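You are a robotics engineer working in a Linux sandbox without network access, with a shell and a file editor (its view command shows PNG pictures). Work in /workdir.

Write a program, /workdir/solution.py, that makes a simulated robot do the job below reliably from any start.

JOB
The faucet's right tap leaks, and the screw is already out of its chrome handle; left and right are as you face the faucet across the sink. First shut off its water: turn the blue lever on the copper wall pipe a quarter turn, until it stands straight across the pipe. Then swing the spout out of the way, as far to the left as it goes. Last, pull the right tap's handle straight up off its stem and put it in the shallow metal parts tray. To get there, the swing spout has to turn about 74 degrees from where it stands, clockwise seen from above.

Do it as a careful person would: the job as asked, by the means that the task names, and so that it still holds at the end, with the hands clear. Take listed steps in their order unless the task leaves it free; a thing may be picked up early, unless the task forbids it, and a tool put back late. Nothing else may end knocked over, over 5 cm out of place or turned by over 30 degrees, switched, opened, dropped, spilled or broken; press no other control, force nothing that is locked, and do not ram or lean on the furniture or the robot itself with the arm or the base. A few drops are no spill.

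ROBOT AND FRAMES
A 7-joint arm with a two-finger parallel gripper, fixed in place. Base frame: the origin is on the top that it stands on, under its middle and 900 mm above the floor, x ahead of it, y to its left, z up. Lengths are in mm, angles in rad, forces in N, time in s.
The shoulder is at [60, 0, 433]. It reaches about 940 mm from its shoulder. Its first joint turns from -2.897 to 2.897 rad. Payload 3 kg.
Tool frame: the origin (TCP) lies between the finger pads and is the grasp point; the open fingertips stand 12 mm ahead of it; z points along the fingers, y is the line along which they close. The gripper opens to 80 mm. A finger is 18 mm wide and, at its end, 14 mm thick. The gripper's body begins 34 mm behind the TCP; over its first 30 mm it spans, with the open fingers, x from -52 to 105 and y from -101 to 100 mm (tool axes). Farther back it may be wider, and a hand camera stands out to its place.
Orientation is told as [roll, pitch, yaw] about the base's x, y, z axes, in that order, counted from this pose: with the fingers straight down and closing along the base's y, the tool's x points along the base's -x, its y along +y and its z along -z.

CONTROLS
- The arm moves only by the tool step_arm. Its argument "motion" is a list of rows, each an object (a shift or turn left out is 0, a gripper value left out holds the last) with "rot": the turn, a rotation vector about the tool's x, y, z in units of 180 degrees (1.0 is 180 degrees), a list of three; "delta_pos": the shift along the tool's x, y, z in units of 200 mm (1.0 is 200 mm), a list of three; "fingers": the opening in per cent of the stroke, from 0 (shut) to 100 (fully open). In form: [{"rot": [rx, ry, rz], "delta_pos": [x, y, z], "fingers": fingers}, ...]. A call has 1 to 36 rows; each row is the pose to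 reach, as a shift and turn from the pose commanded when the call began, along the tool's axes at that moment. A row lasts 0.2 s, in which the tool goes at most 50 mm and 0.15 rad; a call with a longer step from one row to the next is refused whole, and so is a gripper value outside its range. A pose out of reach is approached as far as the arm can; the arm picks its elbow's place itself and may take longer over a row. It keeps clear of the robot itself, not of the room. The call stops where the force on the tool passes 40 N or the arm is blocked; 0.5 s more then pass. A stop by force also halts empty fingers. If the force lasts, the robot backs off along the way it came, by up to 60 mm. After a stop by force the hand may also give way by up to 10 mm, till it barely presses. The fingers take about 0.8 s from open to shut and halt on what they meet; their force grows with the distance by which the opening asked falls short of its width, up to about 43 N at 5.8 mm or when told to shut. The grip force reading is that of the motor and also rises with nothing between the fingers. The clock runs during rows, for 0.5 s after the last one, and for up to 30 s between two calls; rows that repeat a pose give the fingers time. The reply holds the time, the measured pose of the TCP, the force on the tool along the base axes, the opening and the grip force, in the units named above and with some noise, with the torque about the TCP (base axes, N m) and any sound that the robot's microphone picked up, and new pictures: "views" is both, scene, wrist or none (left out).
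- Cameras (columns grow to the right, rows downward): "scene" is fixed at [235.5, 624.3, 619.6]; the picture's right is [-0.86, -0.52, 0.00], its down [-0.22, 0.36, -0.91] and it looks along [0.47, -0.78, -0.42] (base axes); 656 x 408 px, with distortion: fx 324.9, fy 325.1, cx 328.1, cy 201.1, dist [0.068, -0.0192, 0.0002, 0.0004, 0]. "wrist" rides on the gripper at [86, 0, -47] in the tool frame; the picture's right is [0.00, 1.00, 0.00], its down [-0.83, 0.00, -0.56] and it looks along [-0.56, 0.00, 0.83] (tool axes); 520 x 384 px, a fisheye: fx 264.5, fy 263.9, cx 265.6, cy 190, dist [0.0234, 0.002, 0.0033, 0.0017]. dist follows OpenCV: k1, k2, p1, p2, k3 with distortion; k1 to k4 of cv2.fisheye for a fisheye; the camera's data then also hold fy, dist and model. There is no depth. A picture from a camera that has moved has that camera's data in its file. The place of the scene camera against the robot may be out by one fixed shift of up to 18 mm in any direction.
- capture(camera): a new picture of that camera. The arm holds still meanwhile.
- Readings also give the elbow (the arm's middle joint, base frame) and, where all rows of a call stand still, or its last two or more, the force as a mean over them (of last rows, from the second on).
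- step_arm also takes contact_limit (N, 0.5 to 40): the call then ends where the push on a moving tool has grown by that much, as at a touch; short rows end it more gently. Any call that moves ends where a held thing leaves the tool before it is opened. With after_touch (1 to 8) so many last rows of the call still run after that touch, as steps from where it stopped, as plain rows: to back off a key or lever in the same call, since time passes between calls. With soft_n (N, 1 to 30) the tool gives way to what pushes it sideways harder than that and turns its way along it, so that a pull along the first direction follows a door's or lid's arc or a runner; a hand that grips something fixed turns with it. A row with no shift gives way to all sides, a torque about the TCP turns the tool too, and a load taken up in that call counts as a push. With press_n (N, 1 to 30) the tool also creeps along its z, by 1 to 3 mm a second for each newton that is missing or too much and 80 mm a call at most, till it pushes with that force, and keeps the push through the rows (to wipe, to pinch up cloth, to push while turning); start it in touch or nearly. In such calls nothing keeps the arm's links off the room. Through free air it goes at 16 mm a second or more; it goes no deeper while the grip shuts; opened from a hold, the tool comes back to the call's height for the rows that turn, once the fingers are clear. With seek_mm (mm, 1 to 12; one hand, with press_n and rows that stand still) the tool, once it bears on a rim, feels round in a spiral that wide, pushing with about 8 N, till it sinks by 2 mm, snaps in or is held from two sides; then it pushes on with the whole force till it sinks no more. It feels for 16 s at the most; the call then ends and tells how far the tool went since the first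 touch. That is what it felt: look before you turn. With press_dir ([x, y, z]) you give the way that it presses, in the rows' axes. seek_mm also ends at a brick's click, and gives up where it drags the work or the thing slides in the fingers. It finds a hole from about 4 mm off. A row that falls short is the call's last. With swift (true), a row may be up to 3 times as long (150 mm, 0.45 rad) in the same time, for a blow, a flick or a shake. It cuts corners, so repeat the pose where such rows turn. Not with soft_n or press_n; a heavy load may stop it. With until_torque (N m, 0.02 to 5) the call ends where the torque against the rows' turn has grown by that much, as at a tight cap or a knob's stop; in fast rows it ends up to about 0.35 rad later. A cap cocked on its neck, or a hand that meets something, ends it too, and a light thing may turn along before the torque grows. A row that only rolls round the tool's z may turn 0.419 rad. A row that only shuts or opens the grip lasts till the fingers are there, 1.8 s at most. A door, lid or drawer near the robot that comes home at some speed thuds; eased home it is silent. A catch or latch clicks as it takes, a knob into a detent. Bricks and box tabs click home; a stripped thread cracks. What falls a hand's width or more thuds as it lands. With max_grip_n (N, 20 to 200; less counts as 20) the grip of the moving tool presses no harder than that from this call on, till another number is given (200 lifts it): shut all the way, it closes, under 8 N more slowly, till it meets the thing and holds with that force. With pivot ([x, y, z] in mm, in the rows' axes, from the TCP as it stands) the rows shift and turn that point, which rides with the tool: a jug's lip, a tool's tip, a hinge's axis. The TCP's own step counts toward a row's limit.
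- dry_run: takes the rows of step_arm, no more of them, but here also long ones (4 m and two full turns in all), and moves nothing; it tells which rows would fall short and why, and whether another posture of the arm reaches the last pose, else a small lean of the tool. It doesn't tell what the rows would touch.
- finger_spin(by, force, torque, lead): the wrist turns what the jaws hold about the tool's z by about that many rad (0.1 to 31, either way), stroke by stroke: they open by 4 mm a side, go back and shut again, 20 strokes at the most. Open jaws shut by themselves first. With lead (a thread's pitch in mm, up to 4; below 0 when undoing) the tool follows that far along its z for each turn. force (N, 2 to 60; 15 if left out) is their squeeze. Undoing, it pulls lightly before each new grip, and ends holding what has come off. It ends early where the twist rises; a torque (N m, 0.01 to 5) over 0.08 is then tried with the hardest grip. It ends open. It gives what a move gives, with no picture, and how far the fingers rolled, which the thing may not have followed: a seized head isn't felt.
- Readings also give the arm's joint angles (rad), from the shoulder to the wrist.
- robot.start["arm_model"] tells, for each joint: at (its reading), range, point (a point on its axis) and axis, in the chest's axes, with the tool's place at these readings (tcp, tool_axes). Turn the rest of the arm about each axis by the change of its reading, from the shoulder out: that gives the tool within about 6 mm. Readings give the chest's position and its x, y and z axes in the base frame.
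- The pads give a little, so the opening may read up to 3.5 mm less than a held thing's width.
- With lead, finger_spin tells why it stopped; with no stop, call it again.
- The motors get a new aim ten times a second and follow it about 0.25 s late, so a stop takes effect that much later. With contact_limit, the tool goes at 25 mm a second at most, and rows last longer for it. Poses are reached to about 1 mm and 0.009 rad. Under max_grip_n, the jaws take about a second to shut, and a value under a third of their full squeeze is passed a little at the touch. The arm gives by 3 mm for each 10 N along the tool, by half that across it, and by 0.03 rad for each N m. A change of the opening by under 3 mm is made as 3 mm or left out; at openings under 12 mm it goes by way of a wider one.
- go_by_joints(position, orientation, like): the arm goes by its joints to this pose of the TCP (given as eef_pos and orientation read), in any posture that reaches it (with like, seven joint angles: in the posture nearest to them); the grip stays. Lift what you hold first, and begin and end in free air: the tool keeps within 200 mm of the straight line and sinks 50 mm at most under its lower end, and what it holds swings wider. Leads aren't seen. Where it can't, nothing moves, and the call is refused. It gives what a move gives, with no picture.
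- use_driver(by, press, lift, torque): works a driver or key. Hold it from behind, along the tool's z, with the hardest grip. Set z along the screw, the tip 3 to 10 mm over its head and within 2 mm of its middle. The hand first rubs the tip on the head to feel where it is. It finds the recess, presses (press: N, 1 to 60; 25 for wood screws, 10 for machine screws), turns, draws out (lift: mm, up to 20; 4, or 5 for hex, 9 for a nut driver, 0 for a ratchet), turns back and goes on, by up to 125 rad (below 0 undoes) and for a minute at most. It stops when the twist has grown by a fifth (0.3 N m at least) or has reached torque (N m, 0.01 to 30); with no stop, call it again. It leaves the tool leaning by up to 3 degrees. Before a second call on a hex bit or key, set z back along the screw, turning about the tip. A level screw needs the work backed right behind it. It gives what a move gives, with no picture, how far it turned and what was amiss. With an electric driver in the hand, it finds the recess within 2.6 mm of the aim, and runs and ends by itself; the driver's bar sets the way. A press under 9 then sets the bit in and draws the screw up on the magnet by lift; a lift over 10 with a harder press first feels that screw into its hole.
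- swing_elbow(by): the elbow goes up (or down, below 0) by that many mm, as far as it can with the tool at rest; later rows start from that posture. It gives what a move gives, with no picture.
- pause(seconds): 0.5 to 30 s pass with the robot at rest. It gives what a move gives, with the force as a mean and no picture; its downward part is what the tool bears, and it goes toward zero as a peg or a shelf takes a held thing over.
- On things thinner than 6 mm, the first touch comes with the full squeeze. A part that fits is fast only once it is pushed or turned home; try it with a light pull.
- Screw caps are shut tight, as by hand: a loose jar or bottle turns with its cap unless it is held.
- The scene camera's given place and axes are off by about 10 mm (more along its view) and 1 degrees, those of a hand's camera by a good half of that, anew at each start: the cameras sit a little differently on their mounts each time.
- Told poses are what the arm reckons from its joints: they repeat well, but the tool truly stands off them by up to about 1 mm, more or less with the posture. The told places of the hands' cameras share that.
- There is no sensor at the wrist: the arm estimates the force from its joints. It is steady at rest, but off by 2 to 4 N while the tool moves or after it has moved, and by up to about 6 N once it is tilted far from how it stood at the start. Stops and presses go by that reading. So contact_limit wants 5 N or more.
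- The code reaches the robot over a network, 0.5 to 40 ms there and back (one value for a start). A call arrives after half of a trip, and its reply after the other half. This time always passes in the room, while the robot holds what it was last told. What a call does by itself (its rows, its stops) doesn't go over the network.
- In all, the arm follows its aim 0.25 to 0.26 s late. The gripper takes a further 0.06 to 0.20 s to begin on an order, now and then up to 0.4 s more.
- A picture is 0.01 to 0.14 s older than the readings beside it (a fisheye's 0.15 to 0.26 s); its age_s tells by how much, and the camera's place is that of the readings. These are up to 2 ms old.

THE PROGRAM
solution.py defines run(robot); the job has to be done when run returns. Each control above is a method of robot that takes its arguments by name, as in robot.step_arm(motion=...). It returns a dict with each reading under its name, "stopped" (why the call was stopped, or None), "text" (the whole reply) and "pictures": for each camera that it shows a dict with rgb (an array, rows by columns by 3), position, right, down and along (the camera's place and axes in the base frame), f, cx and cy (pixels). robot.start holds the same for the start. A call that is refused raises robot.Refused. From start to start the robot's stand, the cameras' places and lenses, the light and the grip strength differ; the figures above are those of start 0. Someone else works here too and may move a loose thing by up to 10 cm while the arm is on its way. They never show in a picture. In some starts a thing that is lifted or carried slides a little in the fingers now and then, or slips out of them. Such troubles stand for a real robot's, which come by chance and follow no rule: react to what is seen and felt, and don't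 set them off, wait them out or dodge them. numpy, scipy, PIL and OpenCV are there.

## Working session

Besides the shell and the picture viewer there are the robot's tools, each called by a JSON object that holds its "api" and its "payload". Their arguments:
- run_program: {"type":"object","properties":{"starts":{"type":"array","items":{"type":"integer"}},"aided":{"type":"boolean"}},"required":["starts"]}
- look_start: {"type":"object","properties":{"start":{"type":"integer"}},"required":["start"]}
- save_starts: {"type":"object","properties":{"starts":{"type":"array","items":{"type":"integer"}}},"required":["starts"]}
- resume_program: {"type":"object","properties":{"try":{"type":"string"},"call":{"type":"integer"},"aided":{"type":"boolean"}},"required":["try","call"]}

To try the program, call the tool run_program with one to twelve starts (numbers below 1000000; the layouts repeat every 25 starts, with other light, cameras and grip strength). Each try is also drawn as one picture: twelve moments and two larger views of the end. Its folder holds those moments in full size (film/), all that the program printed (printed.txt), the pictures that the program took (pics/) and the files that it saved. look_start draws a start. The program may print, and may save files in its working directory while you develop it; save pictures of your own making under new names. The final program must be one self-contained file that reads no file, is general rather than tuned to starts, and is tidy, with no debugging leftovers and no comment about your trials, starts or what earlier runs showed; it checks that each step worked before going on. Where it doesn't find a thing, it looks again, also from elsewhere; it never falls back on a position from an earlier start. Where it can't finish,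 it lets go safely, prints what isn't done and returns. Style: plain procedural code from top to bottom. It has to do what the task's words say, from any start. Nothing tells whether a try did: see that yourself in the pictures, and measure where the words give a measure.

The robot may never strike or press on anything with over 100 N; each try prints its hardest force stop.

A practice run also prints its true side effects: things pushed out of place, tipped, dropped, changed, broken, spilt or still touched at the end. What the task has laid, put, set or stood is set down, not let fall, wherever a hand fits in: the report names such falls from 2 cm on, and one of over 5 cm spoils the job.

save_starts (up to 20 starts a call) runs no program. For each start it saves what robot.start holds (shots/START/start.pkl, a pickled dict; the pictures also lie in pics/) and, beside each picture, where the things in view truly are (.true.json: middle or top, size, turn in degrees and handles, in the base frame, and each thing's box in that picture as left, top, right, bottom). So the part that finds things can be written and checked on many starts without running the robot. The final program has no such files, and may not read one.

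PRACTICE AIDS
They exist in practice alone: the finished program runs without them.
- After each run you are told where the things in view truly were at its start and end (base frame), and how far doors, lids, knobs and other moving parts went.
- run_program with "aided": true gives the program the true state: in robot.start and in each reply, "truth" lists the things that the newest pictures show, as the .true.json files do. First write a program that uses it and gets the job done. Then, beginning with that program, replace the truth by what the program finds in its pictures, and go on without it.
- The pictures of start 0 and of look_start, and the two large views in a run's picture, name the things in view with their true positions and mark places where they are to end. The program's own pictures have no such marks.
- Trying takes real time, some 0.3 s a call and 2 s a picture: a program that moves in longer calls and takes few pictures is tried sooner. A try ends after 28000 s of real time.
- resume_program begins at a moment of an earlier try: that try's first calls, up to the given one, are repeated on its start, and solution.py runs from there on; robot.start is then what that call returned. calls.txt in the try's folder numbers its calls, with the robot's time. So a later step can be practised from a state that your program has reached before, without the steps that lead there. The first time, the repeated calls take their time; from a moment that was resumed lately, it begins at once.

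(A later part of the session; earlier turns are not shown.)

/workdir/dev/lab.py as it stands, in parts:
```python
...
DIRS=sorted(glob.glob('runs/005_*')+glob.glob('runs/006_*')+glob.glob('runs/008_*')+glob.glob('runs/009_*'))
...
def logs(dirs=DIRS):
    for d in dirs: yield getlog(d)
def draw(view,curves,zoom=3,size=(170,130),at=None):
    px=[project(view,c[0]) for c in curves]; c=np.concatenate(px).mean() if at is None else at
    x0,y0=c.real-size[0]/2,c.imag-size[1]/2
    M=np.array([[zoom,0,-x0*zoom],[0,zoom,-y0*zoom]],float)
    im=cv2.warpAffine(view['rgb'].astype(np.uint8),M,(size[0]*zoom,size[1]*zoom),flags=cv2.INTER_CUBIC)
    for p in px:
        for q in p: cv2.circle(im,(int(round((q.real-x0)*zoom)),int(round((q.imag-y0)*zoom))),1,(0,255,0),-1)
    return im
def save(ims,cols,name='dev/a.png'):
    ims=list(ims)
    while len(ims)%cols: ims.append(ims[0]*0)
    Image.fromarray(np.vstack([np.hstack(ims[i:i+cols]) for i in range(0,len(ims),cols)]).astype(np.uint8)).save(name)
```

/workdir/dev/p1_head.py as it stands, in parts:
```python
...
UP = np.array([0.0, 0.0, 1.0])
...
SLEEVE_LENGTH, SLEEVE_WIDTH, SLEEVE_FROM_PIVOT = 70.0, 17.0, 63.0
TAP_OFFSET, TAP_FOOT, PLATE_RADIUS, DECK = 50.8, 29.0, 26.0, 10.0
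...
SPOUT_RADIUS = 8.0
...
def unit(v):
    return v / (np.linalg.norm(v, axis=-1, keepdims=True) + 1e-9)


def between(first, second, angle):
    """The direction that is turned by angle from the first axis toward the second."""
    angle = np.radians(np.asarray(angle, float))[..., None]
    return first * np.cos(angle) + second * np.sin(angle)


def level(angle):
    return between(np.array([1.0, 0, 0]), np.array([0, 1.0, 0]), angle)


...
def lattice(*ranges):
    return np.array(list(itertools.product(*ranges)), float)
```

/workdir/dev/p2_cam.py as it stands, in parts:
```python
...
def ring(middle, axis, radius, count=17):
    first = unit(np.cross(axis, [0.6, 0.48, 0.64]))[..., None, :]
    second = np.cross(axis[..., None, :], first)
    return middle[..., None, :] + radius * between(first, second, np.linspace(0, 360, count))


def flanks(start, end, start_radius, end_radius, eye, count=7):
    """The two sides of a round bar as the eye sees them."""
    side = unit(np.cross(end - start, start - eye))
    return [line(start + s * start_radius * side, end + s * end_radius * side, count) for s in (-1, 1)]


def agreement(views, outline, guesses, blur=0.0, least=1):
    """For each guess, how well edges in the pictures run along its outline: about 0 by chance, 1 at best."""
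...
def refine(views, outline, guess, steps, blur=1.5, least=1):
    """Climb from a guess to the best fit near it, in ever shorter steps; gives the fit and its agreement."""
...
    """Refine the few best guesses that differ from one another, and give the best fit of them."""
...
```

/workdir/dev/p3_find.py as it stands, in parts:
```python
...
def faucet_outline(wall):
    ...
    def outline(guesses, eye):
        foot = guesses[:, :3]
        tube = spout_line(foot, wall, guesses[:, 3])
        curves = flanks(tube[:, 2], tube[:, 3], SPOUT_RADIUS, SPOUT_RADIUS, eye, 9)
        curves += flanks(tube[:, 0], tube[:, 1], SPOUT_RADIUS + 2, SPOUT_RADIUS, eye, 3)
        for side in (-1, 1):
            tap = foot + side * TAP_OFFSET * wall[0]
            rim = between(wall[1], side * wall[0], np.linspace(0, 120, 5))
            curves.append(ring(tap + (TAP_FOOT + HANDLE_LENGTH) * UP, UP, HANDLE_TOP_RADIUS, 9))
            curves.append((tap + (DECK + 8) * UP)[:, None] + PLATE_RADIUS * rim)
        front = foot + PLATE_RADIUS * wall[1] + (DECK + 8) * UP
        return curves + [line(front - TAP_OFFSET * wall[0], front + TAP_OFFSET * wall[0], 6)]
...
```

```bash
cd /workdir; cat > dev/p4_handle.py <<'E'
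def handle_axis(guesses):
    turns = np.c_[guesses[:, 3:5], np.zeros(len(guesses))]
    return Rotation.from_rotvec(turns, degrees=True).apply(UP)


def handle_outline(guesses, eye):
    """The tap handle. A guess holds its middle and its tilt from upright, as a turn about x and y."""
    middle, axis = guesses[:, :3], handle_axis(guesses)
    top_shows = ((eye - middle) * axis).sum(1, keepdims=True) > 0
    axis = np.where(top_shows, axis, -axis)
    side = unit(np.cross(axis, middle - eye))
    near, far = middle + HANDLE_LENGTH / 2 * axis, middle - (HANDLE_LENGTH / 2 - 2) * axis
    far_rim = between(np.cross(axis, side)[:, None], side[:, None], np.linspace(-60, 60, 6))
    return [ring(near, axis, np.where(top_shows, HANDLE_TOP_RADIUS, HANDLE_RADIUS - 1)[:, None], 13),
            ring(near, axis, np.where(top_shows, HANDLE_HOLE_RADIUS, HANDLE_BORE_RADIUS)[:, None], 13),
            far[:, None] + (HANDLE_RADIUS - 0.5) * far_rim] + flanks(near, far, HANDLE_RADIUS, HANDLE_RADIUS, eye, 8)


E
python3 - <<'E'
s=open('dev/p1_head.py').read()
s=s.replace("HANDLE_LENGTH, HANDLE_FOOT_RADIUS, HANDLE_TOP_RADIUS, HANDLE_HOLE_RADIUS = 47.0, 18.0, 15.0, 8.5","HANDLE_LENGTH, HANDLE_RADIUS, HANDLE_TOP_RADIUS, HANDLE_HOLE_RADIUS, HANDLE_BORE_RADIUS = 47.0, 17.5, 14.5, 8.5, 12.0")
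s=s.replace("TAP_OFFSET, TAP_FOOT, PLATE_RADIUS, DECK = 50.8, 29.0, 26.0, 10.0","TAP_OFFSET, TAP_FOOT, STEM_TOP, PLATE_RADIUS, PLATE_EDGE, DECK = 50.8, 29.0, 68.0, 26.0, 18.0, 5.0")
open('dev/p1_head.py','w').write(s)
s=open('dev/p3_find.py').read().replace("(DECK + 8)","PLATE_EDGE"); open('dev/p3_find.py','w').write(s)
E
cat > dev/e7.py <<'E'
exec(open('dev/lab.py').read())
ims=[]
for d in logs(DIRS[8:]):
    W=d['W']; by=d['by']; G=d['F']+50.8*W[0]+52.5*UP; off=np.array([5,-4,0.])
    V=[d['view'](t) for t in ('handle1','handle2','handle3')]
    r=range(-12,13,3); g=np.r_[G+off,0,0]+lattice(r,r,(-3,0,3),[0],[0])
    a,s=best_fit(V,handle_outline,g,(1.5,1.5,1.5,0,0))
    b,sb=refine(V,handle_outline,a,(1.5,1.5,1.5,4,4))
    v4=d['view']('handle4'); c,sc=refine([V[2],v4],handle_outline,a,(1.5,1.5,0,0,0))
    e,se=refine(V+[v4],handle_outline,a,(1.5,1.5,1.5,0,0))
    out=f"{d['name']} {W@(a[:3]-G)} {s:.2f} free {W@(b[:3]-G)} {b[3:]} {sb:.2f} near {W@(c[:3]-G)} {sc:.2f} all {W@(e[:3]-G)} {se:.2f}"
    if 'close0' in by and d['T']['cold tap handle']['tilt']==0:
        h=np.array(d['T']['cold tap handle']['centre']); V2=[d['view'](t) for t in ('close0','close1','close2')]
        f,sf=best_fit(V2,handle_outline,np.r_[h+off,0,0]+lattice(r,r,(-3,0,3),[0],[0]),(1.5,1.5,1.5,4,4)); out+=f" tray {W@(f[:3]-h)} {f[3:]} {sf:.2f}"
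    print(out)
    if len(ims)<8: ims+=[draw(v,handle_outline(e[None],v['eye']),size=(130,140)) for v in V+[v4]]
ims+=[draw(v,handle_outline(f[None],v['eye']),size=(130,140)) for v in V2]
save(ims,4)
E
python3 dev/e7.py
```

```text
008_start5 [-2.9 -1.2 -0.4] 0.46 free [1.2 2.1 2.6] [-14.   -1.5] 0.51 near [-3.7 -4.2 -0.4] 0.47 all [-1.7 -0.8  1.7] 0.47
008_start6 [ 1.3 -1.2  4.1] 0.45 free [ 0.9 -1.9  1.3] [2.5 1.5] 0.51 near [3.4 1.5 4.1] 0.39 all [ 0.6 -0.8  1.8] 0.45
008_start7 [ 3.6 -1.4  1.7] 0.42 free [6.1 1.4 3.2] [-13.   -3.5] 0.46 near [ 1.6 -1.5  1.7] 0.42 all [3.2 0.9 3.2] 0.42
008_start8 [4.9 2.3 3.8] 0.49 free [ 2.   1.  -0.2] [-1.5 -1. ] 0.51 near [4.5 3.  3.8] 0.53 all [3.2 1.7 2.2] 0.48
009_start10 [3.2 4.6 4.5] 0.50 free [1.5 3.4 1.5] [-4.   2.5] 0.54 near [3.  4.7 4.5] 0.43 all [1.6 3.3 0.8] 0.48 tray [-6.4  4.3 -9.4] [-1.5  1.5] 0.58
009_start13 [0.4 1.5 3. ] 0.44 free [0.  1.4 0.2] [-9.   0.5] 0.48 near [ 0.8 -0.2  3. ] 0.36 all [ 0.7 -0.   2.8] 0.37 tray [-3.9  2.1 -2.1] [-4.  -0.5] 0.58
009_start14 [2.1 3.5 1.1] 0.44 free [ 0.6  2.3 -2.9] [-4.  4.] 0.49 near [2.4 3.5 1.1] 0.42 all [3.6 4.5 4.1] 0.44 tray [-3.3  3.7 -1.9] [-4.5  1.5] 0.55
009_start6 [-0.3 -0.4  1.7] 0.46 free [ 1.  -0.7  2.4] [2. 2.] 0.50 near [ 1.  -2.2  1.7] 0.53 all [ 0.6 -1.1  1.7] 0.46
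009_start8 [3.9 0.7 3.2] 0.47 free [3.5 1.4 3.2] [-1.   2.5] 0.51 near [3.9 1.  3.2] 0.53 all [3.6 0.5 2.6] 0.48 tray [-3.7  1.4 -5.6] [-5.   0.5] 0.58
009_start9 [ 1.9 -0.8 -0.2] 0.46 free [ 2.7  0.3 -1.7] [4.5 9. ] 0.48 near [ 1.8  0.6 -0.2] 0.50 all [ 1.1 -0.5 -1.5] 0.46 tray [-2.4  0.9 -0.8] [1. 2.] 0.63
```

View /workdir/dev/a.png

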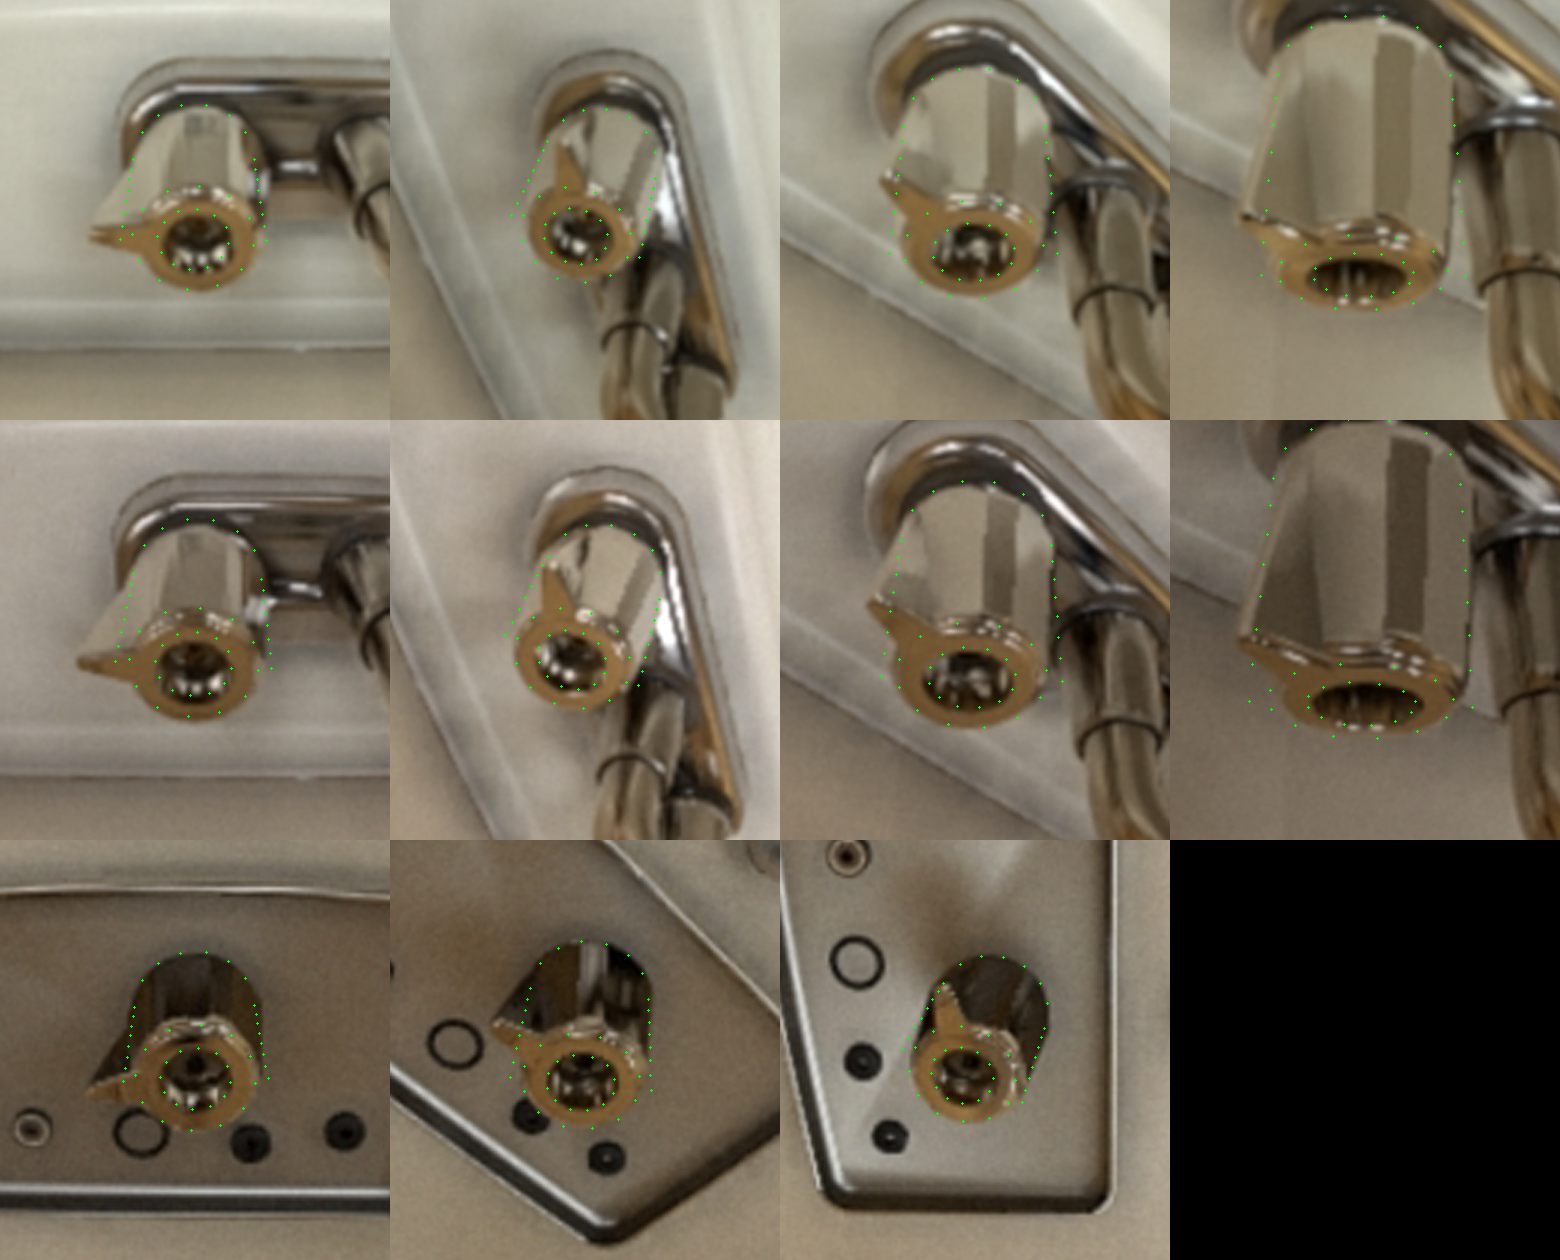

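```bash
cd /workdir; cat > dev/e8.py <<'E'
exec(open('dev/lab.py').read())
def edge_field(rgb, faint=0.02):
    soft = np.log(cv2.GaussianBlur(rgb, (0, 0), 0.9) + 25)
    slope = (cv2.Sobel(soft, cv2.CV_32F, 0, 1) - 1j * cv2.Sobel(soft, cv2.CV_32F, 1, 0)) / 8
    power=(abs(slope) ** 2).mean(2)
    norm = power if MODE==0 else cv2.dilate(power,np.ones((3,3))) if MODE==1 else cv2.dilate(power,np.ones((5,5)))
    field = (slope ** 2).mean(2) / (norm + faint ** 2)
    return np.dstack([field.real, field.imag]).astype(np.float32)
def mk(P):
    rt,rh,rf,hf,r1,h1,r0=P
    def outline(guesses, eye):
        middle, axis = guesses[:, :3], handle_axis(guesses)
        side = unit(np.cross(axis, middle - eye))
        near, far = middle + 23.5 * axis, middle - hf * axis
        far_rim = between(np.cross(axis, side)[:, None], side[:, None], np.linspace(-60, 60, 6))
        return [ring(near, axis, rt, 13), ring(near, axis, rh, 13), far[:, None] + rf * far_rim] + flanks(middle+h1*axis, middle-18*axis, r1, r0, eye, 8)
    return outline
MODE=int(sys.argv[1]); D=[]
for d in logs(DIRS[8:]):
    G=d['F']+50.8*d['W'][0]+52.5*UP
    D.append((d['W'],G,[d['view'](t) for t in ('handle1','handle2','handle3','handle4')]))
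    if 'close0' in d['by'] and d['T']['cold tap handle']['tilt']==0:
        h=d['T']['cold tap handle']; D.append((d['W'],np.array(h['centre'])-4*level(h['yaw'])-0.5*UP,[d['view'](t) for t in ('close0','close1','close2')]))
r=np.arange(-4.5,4.6,0.5); L=lattice(r,r)
def total(P):
    s=[]
    for W,G,V in D:
        for v in V:
            dd=unit(G-v['eye']); a=unit(np.cross(dd,UP)); b=np.cross(dd,a)
            s.append(agreement([v],mk(P),np.c_[G+L[:,:1]*a+L[:,1:]*b,np.zeros((len(L),2))]).max())
    return np.mean(s)
P=np.array([14.5,8.8,17,21.5,16.5,20,18]); best=total(P)
for it in range(2):
    for k in (0,1,2,3,4,6):
        for s in (0.5,-0.5):
            while True:
                Q=P.copy(); Q[k]+=s; t=total(Q)
                if t<=best: break
                P,best=Q,t
print(MODE,P,round(best,3))
r=range(-12,13,3); E=[]
for W,G,V in D:
    g=np.r_[G+[5,-4,0],0,0]+lattice(r,r,(-3,0,3),[0],[0])
    a,s=best_fit(V,mk(P),g,(1.5,1.5,1.5,0,0)); b,_=best_fit(V,mk(P),g[1::3],(1.5,1.5,0,0,0)); c,_=refine(V,mk(P),a,(1.5,1.5,1.5,4,4))
    E.append(np.r_[W@(a[:3]-G),W@(b[:3]-G),W@(c[:3]-G),c[3:],s*10])
E=np.array(E); print(E.mean(0),'\n',E.std(0),'\n',abs(E).max(0))
E
(python3 dev/e8.py 0 > /tmp/a0.txt 2>&1; python3 dev/e8.py 2 >> /tmp/a0.txt 2>&1) & python3 dev/e8.py 1; wait; cat /tmp/a0.txt
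```

```text
1 [13.5  8.8 18.5 21.5 16.5 20.  19. ] 0.449
[ 0.2 -0.5  0.1 -0.1 -0.7  0.   0.3 -0.3  0.4 -0.1  0.1  3.5] 
 [2.1 2.4 2.7 1.7 2.1 0.  2.1 2.5 2.6 1.6 0.7 0.6] 
 [4.4 5.6 6.8 3.  4.  0.  4.3 5.2 6.  4.  1.5 4.6]
0 [13.   9.3 19.  20.5 16.5 20.  19. ] 0.655
[-0.1 -0.9 -0.1 -0.1 -0.9  0.   0.2 -0.5  0.2 -0.5  0.2  5.7] 
 [2.1 2.  2.6 1.4 2.3 0.  1.9 2.1 2.6 1.1 1.4 0.7] 
 [4.5 5.7 6.4 3.3 4.5 0.  4.4 5.9 6.6 2.5 4.  7.2]
2 [13.5  8.8 18.5 21.5 16.5 20.  19. ] 0.39
[ 0.1 -0.5  0.2  0.  -0.7  0.   0.2 -0.4  0.2 -0.6 -0.   3. ] 
 [1.8 2.  1.9 1.5 2.2 0.  1.8 2.1 1.9 0.9 0.6 0.5] 
 [3.3 4.3 3.6 3.1 4.  0.  3.3 4.3 3.8 2.  1.5 3.9]
```

```bash
cd /workdir && ls dev runs && cat dev/p1_head.py dev/p2_cam.py
```

```text
dev:
a.png
b.png
ba.py
ba2.py
base.py
cam.py
collect_run.py
collect_run2.py
data.py
data2.py
e1.py
e2.py
e3.py
e4.py
e5.py
e6.py
e7.py
e8.py
explore1.py
grasp_run.py
head.py
kin.py
lab.py
m_scene_0.png
m_scene_18.png
m_scene_9.png
m_wrist_0.png
m_wrist_18.png
m_wrist_9.png
mont.py
obs.pkl
p1_head.py
p2_cam.py
p3_find.py
p4_handle.py
slip_run.py
sum.py
t1.py
t2.py
t3.py
t4.py
t5.py
t6.py
t7.py
touch_run.py
x4.npy
xs.pkl

runs:
002_start1
004_start4
005_start4
006_start0
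006_start1
006_start11
006_start12
006_start16
006_start2
006_start3
007_start0
008_start5
008_start6
008_start7
008_start8
009_start10
009_start13
009_start14
009_start6
009_start8
009_start9
010_start6
011_start6
"""Shut the blue valve, swing the spout to the left, pull the right tap handle and put it in the tray.

Lengths are in mm and angles in degrees. A pose is a pair: the place of the TCP and the tool's axes.
The wall's axes are the rows of a matrix: to the right along it, out of it, and up.
"""
import itertools

import cv2
import numpy as np
from scipy import ndimage
from scipy.optimize import least_squares
from scipy.spatial.transform import Rotation

UP = np.array([0.0, 0.0, 1.0])
STRAIGHT_DOWN = np.diag([-1.0, 1.0, -1.0])
SHOULDER = np.array([60.0, 0.0, 0.0])
PADS = np.array([[0.0, -44.0, 2.6], [0.0, 46.0, 2.6]])  # middles of the open pads, tool frame

# The sizes of the things. The faucet's are counted from the foot of the spout's axis.
SLEEVE_LENGTH, SLEEVE_WIDTH, SLEEVE_FROM_PIVOT = 70.0, 17.0, 63.0
TAP_OFFSET, TAP_FOOT, STEM_TOP, PLATE_RADIUS, PLATE_EDGE, DECK = 50.8, 29.0, 68.0, 26.0, 18.0, 5.0
HANDLE_LENGTH, HANDLE_RADIUS, HANDLE_TOP_RADIUS, HANDLE_HOLE_RADIUS, HANDLE_BORE_RADIUS = 47.0, 17.5, 14.5, 8.5, 12.0
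SPOUT_RADIUS = 8.0
SPOUT_LINE = np.array([[0, 30], [0, 85], [10, 98], [122, 150], [140, 150], [150, 137]], float)  # reach, height
TRAY_LENGTH, TRAY_WIDTH, TRAY_RIM, TRAY_FLOOR = 160.0, 110.0, 14.0, 4.0


# ---------------------------------------------------------------- geometry

def unit(v):
    return v / (np.linalg.norm(v, axis=-1, keepdims=True) + 1e-9)


def between(first, second, angle):
    """The direction that is turned by angle from the first axis toward the second."""
    angle = np.radians(np.asarray(angle, float))[..., None]
    return first * np.cos(angle) + second * np.sin(angle)


def level(angle):
    return between(np.array([1.0, 0, 0]), np.array([0, 1.0, 0]), angle)


def bearing(v):
    return np.degrees(np.arctan2(v[1], v[0]))


def tool(heading, lean):
    """Tool axes with the fingers down, tipped by lean toward the heading in which the camera looks."""
    return Rotation.from_euler("ZY", [heading, -lean], degrees=True).as_matrix() @ STRAIGHT_DOWN


def pose_of(reading):
    turn = Rotation.from_euler("xyz", reading["orientation"]).as_matrix()
    return np.array(reading["eef_pos"], float), turn @ STRAIGHT_DOWN


def lattice(*ranges):
    return np.array(list(itertools.product(*ranges)), float)


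# ---------------------------------------------------------------- the hand camera

def make_view(picture, fix):
    """A fisheye picture with its place put right by fix: a shift along its axes and a roll."""
    axes = np.array([picture["right"], picture["down"], picture["along"]], float)
    rgb = np.asarray(picture["rgb"], np.float32)
    return {"eye": np.array(picture["position"], float) + fix[:3] @ axes,
            "axes": Rotation.from_euler("z", -fix[3], degrees=True).as_matrix() @ axes,
            "focal": np.array([picture["f"], picture["fy"]], float),
            "middle": np.array([picture["cx"], picture["cy"]], float),
            "dist": np.array(picture["dist"], float)[:4],
            "rgb": rgb, "edges": edge_field(rgb), "free": np.ones(rgb.shape[:2], np.float32)}


def project(view, points):
    """The pixels of points, as complex numbers: column + 1j * row."""
    x, y, z = np.moveaxis(((points - view["eye"]) @ view["axes"].T).astype(np.float32), -1, 0)
    off = np.hypot(x, y) + np.float32(1e-6)
    angle = np.arctan2(off, z)
    bent = angle * np.polyval(np.r_[view["dist"][::-1], 1].astype(np.float32), angle * angle) / off
    (fx, fy), (cx, cy) = view["focal"].tolist(), view["middle"].tolist()
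    return fx * x * bent + cx + 1j * (fy * y * bent + cy)


def ray(view, column, row):
    flat = (np.array([[[column, row]]], float) - view["middle"]) / view["focal"]
    flat = cv2.fisheye.undistortPoints(flat, np.eye(3), view["dist"]).ravel()
    return unit(np.r_[flat, 1] @ view["axes"])


def sample(image, pixels):
    """The image's values at these pixels, zero outside it."""
    flat = pixels.reshape(len(pixels), -1)
    values = cv2.remap(image, flat.real.astype(np.float32), flat.imag.astype(np.float32), cv2.INTER_LINEAR)
    return values.reshape(pixels.shape + image.shape[2:])


def edge_field(rgb, faint=0.02):
    """For each pixel the doubled direction of the edge through it, with a length from 0 (none) to 1."""
    soft = np.log(cv2.GaussianBlur(rgb, (0, 0), 0.9) + 25)
    slope = (cv2.Sobel(soft, cv2.CV_32F, 0, 1) - 1j * cv2.Sobel(soft, cv2.CV_32F, 1, 0)) / 8
    field = (slope ** 2).mean(2) / ((abs(slope) ** 2).mean(2) + faint ** 2)
    return np.dstack([field.real, field.imag]).astype(np.float32)


def mask_hand(view, pose, holding=False):
    """Blank out the rows that show the fingers, the corners outside the lens and what is held."""
    rows, columns = np.indices(view["free"].shape)
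    pads = project(view, pose[0] + PADS @ pose[1].T).mean()
    free = (rows < pads.imag - 36) & (abs(columns + 1j * rows - complex(*view["middle"])) < 1.08 * view["focal"][0])
    if holding:
        free &= (rows < pads.imag - 110) | (abs(columns - pads.real) > 75)
    view["free"] = free.astype(np.float32)
    view["edges"] *= view["free"][..., None]
    return view


def camera_fix(pictures, pose):
    """How the camera truly sits on the hand, from where it shows the two dark pads."""
    steady = cv2.GaussianBlur(np.median([p["rgb"].max(2) for p in pictures], 0).astype(np.float32), (0, 0), 0.8)
    pads = pose[0] + PADS @ pose[1].T
    seen = []
    for told in project(make_view(pictures[-1], np.zeros(4)), pads):
        left, top = int(told.real) - 72, int(told.imag) - 85
        window = steady[top:top + 160, left:left + 145]
        darkness = cv2.blur(window, (25, 25))[15:-15, 15:-15]
        row, column = np.array(np.unravel_index(darkness.argmin(), darkness.shape)) + 15
        dark = np.median(window[row - 10:row + 11, column - 10:column + 11])
        labels = ndimage.label(ndimage.binary_opening(window < dark + 0.45 * (np.median(window) - dark), iterations=2))[0]
        rows, columns = np.nonzero(ndimage.binary_fill_holes(labels == labels[row, column]))
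        seen.append(complex(left + columns.mean(), top + rows.mean()))

    def misfit(fix):
        miss = project(make_view(pictures[-1], fix), pads) - seen
        return np.r_[miss.real, miss.imag, 0.2 * fix[3]]
    return least_squares(misfit, np.ones(4), diff_step=0.02).x


# ---------------------------------------------------------------- fitting outlines to the pictures

def line(start, end, count=7):
    """Points from start to end; the arguments may be stacks of places."""
    return start[..., None, :] + np.linspace(0, 1, count)[:, None] * (end - start)[..., None, :]


def ring(middle, axis, radius, count=17):
    first = unit(np.cross(axis, [0.6, 0.48, 0.64]))[..., None, :]
    second = np.cross(axis[..., None, :], first)
    return middle[..., None, :] + radius * between(first, second, np.linspace(0, 360, count))


def flanks(start, end, start_radius, end_radius, eye, count=7):
    """The two sides of a round bar as the eye sees them."""
    side = unit(np.cross(end - start, start - eye))
    return [line(start + s * start_radius * side, end + s * end_radius * side, count) for s in (-1, 1)]


def agreement(views, outline, guesses, blur=0.0, least=1):
    """For each guess, how well edges in the pictures run along its outline: about 0 by chance, 1 at best."""
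    total, weight = np.zeros((2, len(guesses)))
    for view in views:
        field = np.dstack([cv2.GaussianBlur(view["edges"], (0, 0), blur) if blur else view["edges"], view["free"]])
        for first in range(0, len(guesses), 4000):
            part = slice(first, first + 4000)
            curves = [project(view, curve) for curve in outline(guesses[part], view["eye"])]
            steps = np.hstack([np.diff(c) for c in curves])
            values = sample(field, np.hstack([c[:, 1:] + c[:, :-1] for c in curves]) / 2)
            doubled = (steps / (abs(steps) + 1e-6)) ** 2
            total[part] += (values[..., 0] * doubled.real + values[..., 1] * doubled.imag).mean(1)
            weight[part] += values[..., 2].mean(1)
    return total / np.maximum(weight, least - 0.3)


def refine(views, outline, guess, steps, blur=1.5, least=1):
    """Climb from a guess to the best fit near it, in ever shorter steps; gives the fit and its agreement."""
    moves = lattice(*[(0, -step, step) if step else (0,) for step in steps])
    for size in (1, 0.5, 0.25, 0.12):
        for _ in range(6):
            scores = agreement(views, outline, guess + size * moves, blur * size if size > 0.3 else 0, least)
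            guess = guess + size * moves[scores.argmax()]
            if scores.argmax() == 0:
                break
    return guess, scores.max()


def best_fit(views, outline, guesses, steps, blur=1.5, least=1, tries=4):
    """Refine the few best guesses that differ from one another, and give the best fit of them."""
    scores = agreement(views, outline, guesses, blur, least)
    fits = []
    for _ in range(tries):
        guess = guesses[scores.argmax()]
        fits.append(refine(views, outline, guess, steps, blur, least))
        scores[(abs(guesses - guess) <= 3 * np.array(steps)).all(1)] = -1
    return max(fits, key=lambda fit: fit[1])
```

```bash
cd /workdir && cat dev/p3_find.py dev/p4_handle.py dev/lab.py
```

```text
# ---------------------------------------------------------------- finding the things

def from_above(view, height, pitch=4.0, span=1100.0):
    """The picture laid out on a level plane: the edges there, as complex numbers, and each cell's place."""
    y, x = np.mgrid[-span:span:pitch, -span:span:pitch]
    places = np.dstack([x, y, np.full(x.shape, height)])
    pixels = project(view, places)
    field = edge_field(sample(view["rgb"], pixels))
    free = cv2.erode(sample(view["free"], pixels), np.ones((7, 7))) > 0.99
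    return (field[..., 0] + 1j * field[..., 1]) * free, places


def blue_only(view):
    """The view with nothing left in it but the shapes of blue things."""
    red, green, blue = cv2.split(cv2.GaussianBlur(view["rgb"], (0, 0), 0.6))
    mask = ndimage.binary_fill_holes(ndimage.binary_closing((blue > 1.15 * red + 3) & (blue > green), iterations=2))
    edges = edge_field(np.dstack([mask] * 3).astype(np.float32) * 20 + 100)
    return dict(view, blue=mask & (view["free"] > 0), edges=edges * view["free"][..., None])


def sleeve_outline(right):
    """The lever's blue sleeve. A guess holds its middle and its angle from upright toward the right."""
    def outline(guesses, eye):
        half = between(UP, right, guesses[:, 3]) * SLEEVE_LENGTH / 2
        a, b = flanks(guesses[:, :3] - half, guesses[:, :3] + half, SLEEVE_WIDTH / 2, SLEEVE_WIDTH / 2, eye)
        return [a, b, line(a[:, 0], b[:, 0], 5)[:, 1:4], line(a[:, -1], b[:, -1], 5)[:, 1:4]]
    return outline


def find_lever(views):
    """The middle of an upright blue sleeve, well above the counter, that two views or more agree on."""
    views = [blue_only(view) for view in views]
    guesses = []
    for view in views:
        labels, count = ndimage.label(ndimage.binary_opening(view["blue"]))
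        for row, column in ndimage.center_of_mass(labels > 0, labels, range(1, count + 1)):
            guesses += [np.r_[view["eye"] + far * ray(view, column, row), 0] for far in range(120, 1100, 8)]
    guesses = np.array([guess for guess in guesses if guess[2] > 100])
    if len(guesses) == 0:
        return None
    fit, score = best_fit(views, sleeve_outline(level(0)), guesses, (4, 4, 4, 0), least=2)
    return fit[:3], score


def find_wall(views, lever):
    """The wall's axes: it runs along the longest straight edges, and its front is the robot's side of the lever."""
    angles = np.arange(0, 180, 0.5)
    votes = np.zeros(len(angles))
    for view in views:
        field, places = from_above(view, 0.0)
        edge = abs(field) > 0.25
        for k, angle in enumerate(angles):
            along = (field[edge] * np.exp(-2j * np.radians(angle))).real
            across = (places[edge] @ level(angle + 90) / 4 + 400).astype(int)
            votes[k] += (np.bincount(across, np.maximum(along - 0.2, 0)) ** 3).sum()
    out = level(angles[ndimage.gaussian_filter1d(votes, 1.5, mode="wrap").argmax()] + 90)
    out *= np.sign(out @ (SHOULDER - lever))
    return np.array([np.cross(UP, out), out, UP])


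def spout_line(foot, wall, angle):
    """Points along the middle of the spout, which points angle to the right of straight out."""
    outward = between(wall[1], wall[0], angle)[..., None, :]
    return foot[..., None, :] + SPOUT_LINE[:, :1] * outward + SPOUT_LINE[:, 1:] * UP


def faucet_outline(wall):
    """The spout, both taps and their plate. A guess holds the foot of the spout's axis and the spout's angle."""
    def outline(guesses, eye):
        foot = guesses[:, :3]
        tube = spout_line(foot, wall, guesses[:, 3])
        curves = flanks(tube[:, 2], tube[:, 3], SPOUT_RADIUS, SPOUT_RADIUS, eye, 9)
        curves += flanks(tube[:, 0], tube[:, 1], SPOUT_RADIUS + 2, SPOUT_RADIUS, eye, 3)
        for side in (-1, 1):
            tap = foot + side * TAP_OFFSET * wall[0]
            rim = between(wall[1], side * wall[0], np.linspace(0, 120, 5))
            curves.append(ring(tap + (TAP_FOOT + HANDLE_LENGTH) * UP, UP, HANDLE_TOP_RADIUS, 9))
            curves.append((tap + PLATE_EDGE * UP)[:, None] + PLATE_RADIUS * rim)
        front = foot + PLATE_RADIUS * wall[1] + PLATE_EDGE * UP
        return curves + [line(front - TAP_OFFSET * wall[0], front + TAP_OFFSET * wall[0], 6)]
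    return outline


def find_faucet(views, wall, lever):
    """Search the strip of counter along the wall for the faucet."""
    spots = lattice(np.arange(-1100, 1100, 8), np.arange(-60, 160, 8)) @ wall[:2] + lever * [1, 1, 0]
    spots = spots[np.linalg.norm(spots - SHOULDER, axis=1) < 950]
    guesses = np.array([[*spot, angle] for spot in spots for angle in range(-60, 61, 8)])
    return best_fit(views, faucet_outline(wall), guesses, (4, 4, 0, 4), tries=6)


def tray_outline(guesses, eye):
    """The tray's rim. A guess holds the middle of its foot and the bearing of its long sides."""
    middle, long, short = guesses[:, :3] + TRAY_RIM * UP, level(guesses[:, 3]), level(guesses[:, 3] + 90)
    curves = []
    for out, along, far, length in ((long, short, TRAY_LENGTH, TRAY_WIDTH), (short, long, TRAY_WIDTH, TRAY_LENGTH)):
        for side in (-1, 1):
            edge, half = middle + side * (far / 2 - 1.5) * out, (length / 2 - 10) * along
            curves.append(line(edge - half, edge + half, 11))
    return curves


def find_tray(views, near=SHOULDER, within=900.0):
    """Search the counter for a rim of the tray's size, turned any way."""
    guesses = []
    for view in views:
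        field, places = from_above(view, TRAY_RIM)
        field = cv2.GaussianBlur(np.dstack([field.real, field.imag]), (0, 0), 0.8)
        allowed = np.linalg.norm(places[..., :2] - near[:2], axis=2) < within
        found = []
        for angle in range(0, 180, 5):
            sides = []
            for side in tray_outline(np.array([[0.0, 0, 0, angle]]), None):
                doubled = np.exp(2j * np.radians(bearing(side[0, -1] - side[0, 0])))
                along = (field @ [doubled.real, doubled.imag]).astype(np.float32)
                sides.append(np.mean([np.roll(along, (-round(y / 4), -round(x / 4)), (0, 1)) for x, y, _ in side[0]], 0))
            score = (np.mean(sides, 0) + np.min(sides, 0)) * allowed
            found.append((score.max(), *places.reshape(-1, 3)[score.argmax(), :2], 0, angle))
        guesses += [guess[1:] for guess in sorted(found)[-4:]]
    return best_fit(views, tray_outline, np.array(guesses), (3, 3, 0, 2))


def handle_axis(guesses):
    turns = np.c_[guesses[:, 3:5], np.zeros(len(guesses))]
    return Rotation.from_rotvec(turns, degrees=True).apply(UP)


def handle_outline(guesses, eye):
    """The tap handle. A guess holds its middle and its tilt from upright, as a turn about x and y."""
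    middle, axis = guesses[:, :3], handle_axis(guesses)
    top_shows = ((eye - middle) * axis).sum(1, keepdims=True) > 0
    axis = np.where(top_shows, axis, -axis)
    side = unit(np.cross(axis, middle - eye))
    near, far = middle + HANDLE_LENGTH / 2 * axis, middle - (HANDLE_LENGTH / 2 - 2) * axis
    far_rim = between(np.cross(axis, side)[:, None], side[:, None], np.linspace(-60, 60, 6))
    return [ring(near, axis, np.where(top_shows, HANDLE_TOP_RADIUS, HANDLE_RADIUS - 1)[:, None], 13),
            ring(near, axis, np.where(top_shows, HANDLE_HOLE_RADIUS, HANDLE_BORE_RADIUS)[:, None], 13),
            far[:, None] + (HANDLE_RADIUS - 0.5) * far_rim] + flanks(near, far, HANDLE_RADIUS, HANDLE_RADIUS, eye, 8)


import sys, glob, pickle, time, os
sys.path.insert(0,'dev')
from PIL import Image
for f in sorted(glob.glob('dev/p[1-4]_*.py')): exec(compile(open(f).read(),f,'exec'))
np.set_printoptions(precision=1,suppress=True,linewidth=170)
DIRS=sorted(glob.glob('runs/005_*')+glob.glob('runs/006_*')+glob.glob('runs/008_*')+glob.glob('runs/009_*'))
def getlog(d):
    log=pickle.load(open(d+'/log.pkl','rb')); T=log[-1]['truth']
    V=T['cold shut-off valve']; n=np.array(V['axis'],float); n/=np.linalg.norm(n); u=np.cross(UP,n)
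    F=np.array(T['swing spout']['pivot'],float); F[2]=0
    fix=camera_fix([l['cam'] for l in log[:7]],pose_of(log[6]['r']))
    by={l['tag']:l for l in log}
    def view(t,holding=False,fix=fix): return mask_hand(make_view(by[t]['cam'],fix),pose_of(by[t]['r']),holding)
    tr=[l['truth']['parts tray'] for l in log if 'parts tray' in l['truth']][0]
    return dict(name=d[5:],by=by,view=view,W=np.array([u,n,UP]),C=np.array(V['pivot'],float),F=F,T=T,fix=fix,tray=tr,survey=[l['tag'] for l in log[:7]])
def logs(dirs=DIRS):
    for d in dirs: yield getlog(d)
def draw(view,curves,zoom=3,size=(170,130),at=None):
    px=[project(view,c[0]) for c in curves]; c=np.concatenate(px).mean() if at is None else at
    x0,y0=c.real-size[0]/2,c.imag-size[1]/2
    M=np.array([[zoom,0,-x0*zoom],[0,zoom,-y0*zoom]],float)
    im=cv2.warpAffine(view['rgb'].astype(np.uint8),M,(size[0]*zoom,size[1]*zoom),flags=cv2.INTER_CUBIC)
    for p in px:
        for q in p: cv2.circle(im,(int(round((q.real-x0)*zoom)),int(round((q.imag-y0)*zoom))),1,(0,255,0),-1)
    return im
def save(ims,cols,name='dev/a.png'):
    ims=list(ims)
    while len(ims)%cols: ims.append(ims[0]*0)
    Image.fromarray(np.vstack([np.hstack(ims[i:i+cols]) for i in range(0,len(ims),cols)]).astype(np.uint8)).save(name)
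```

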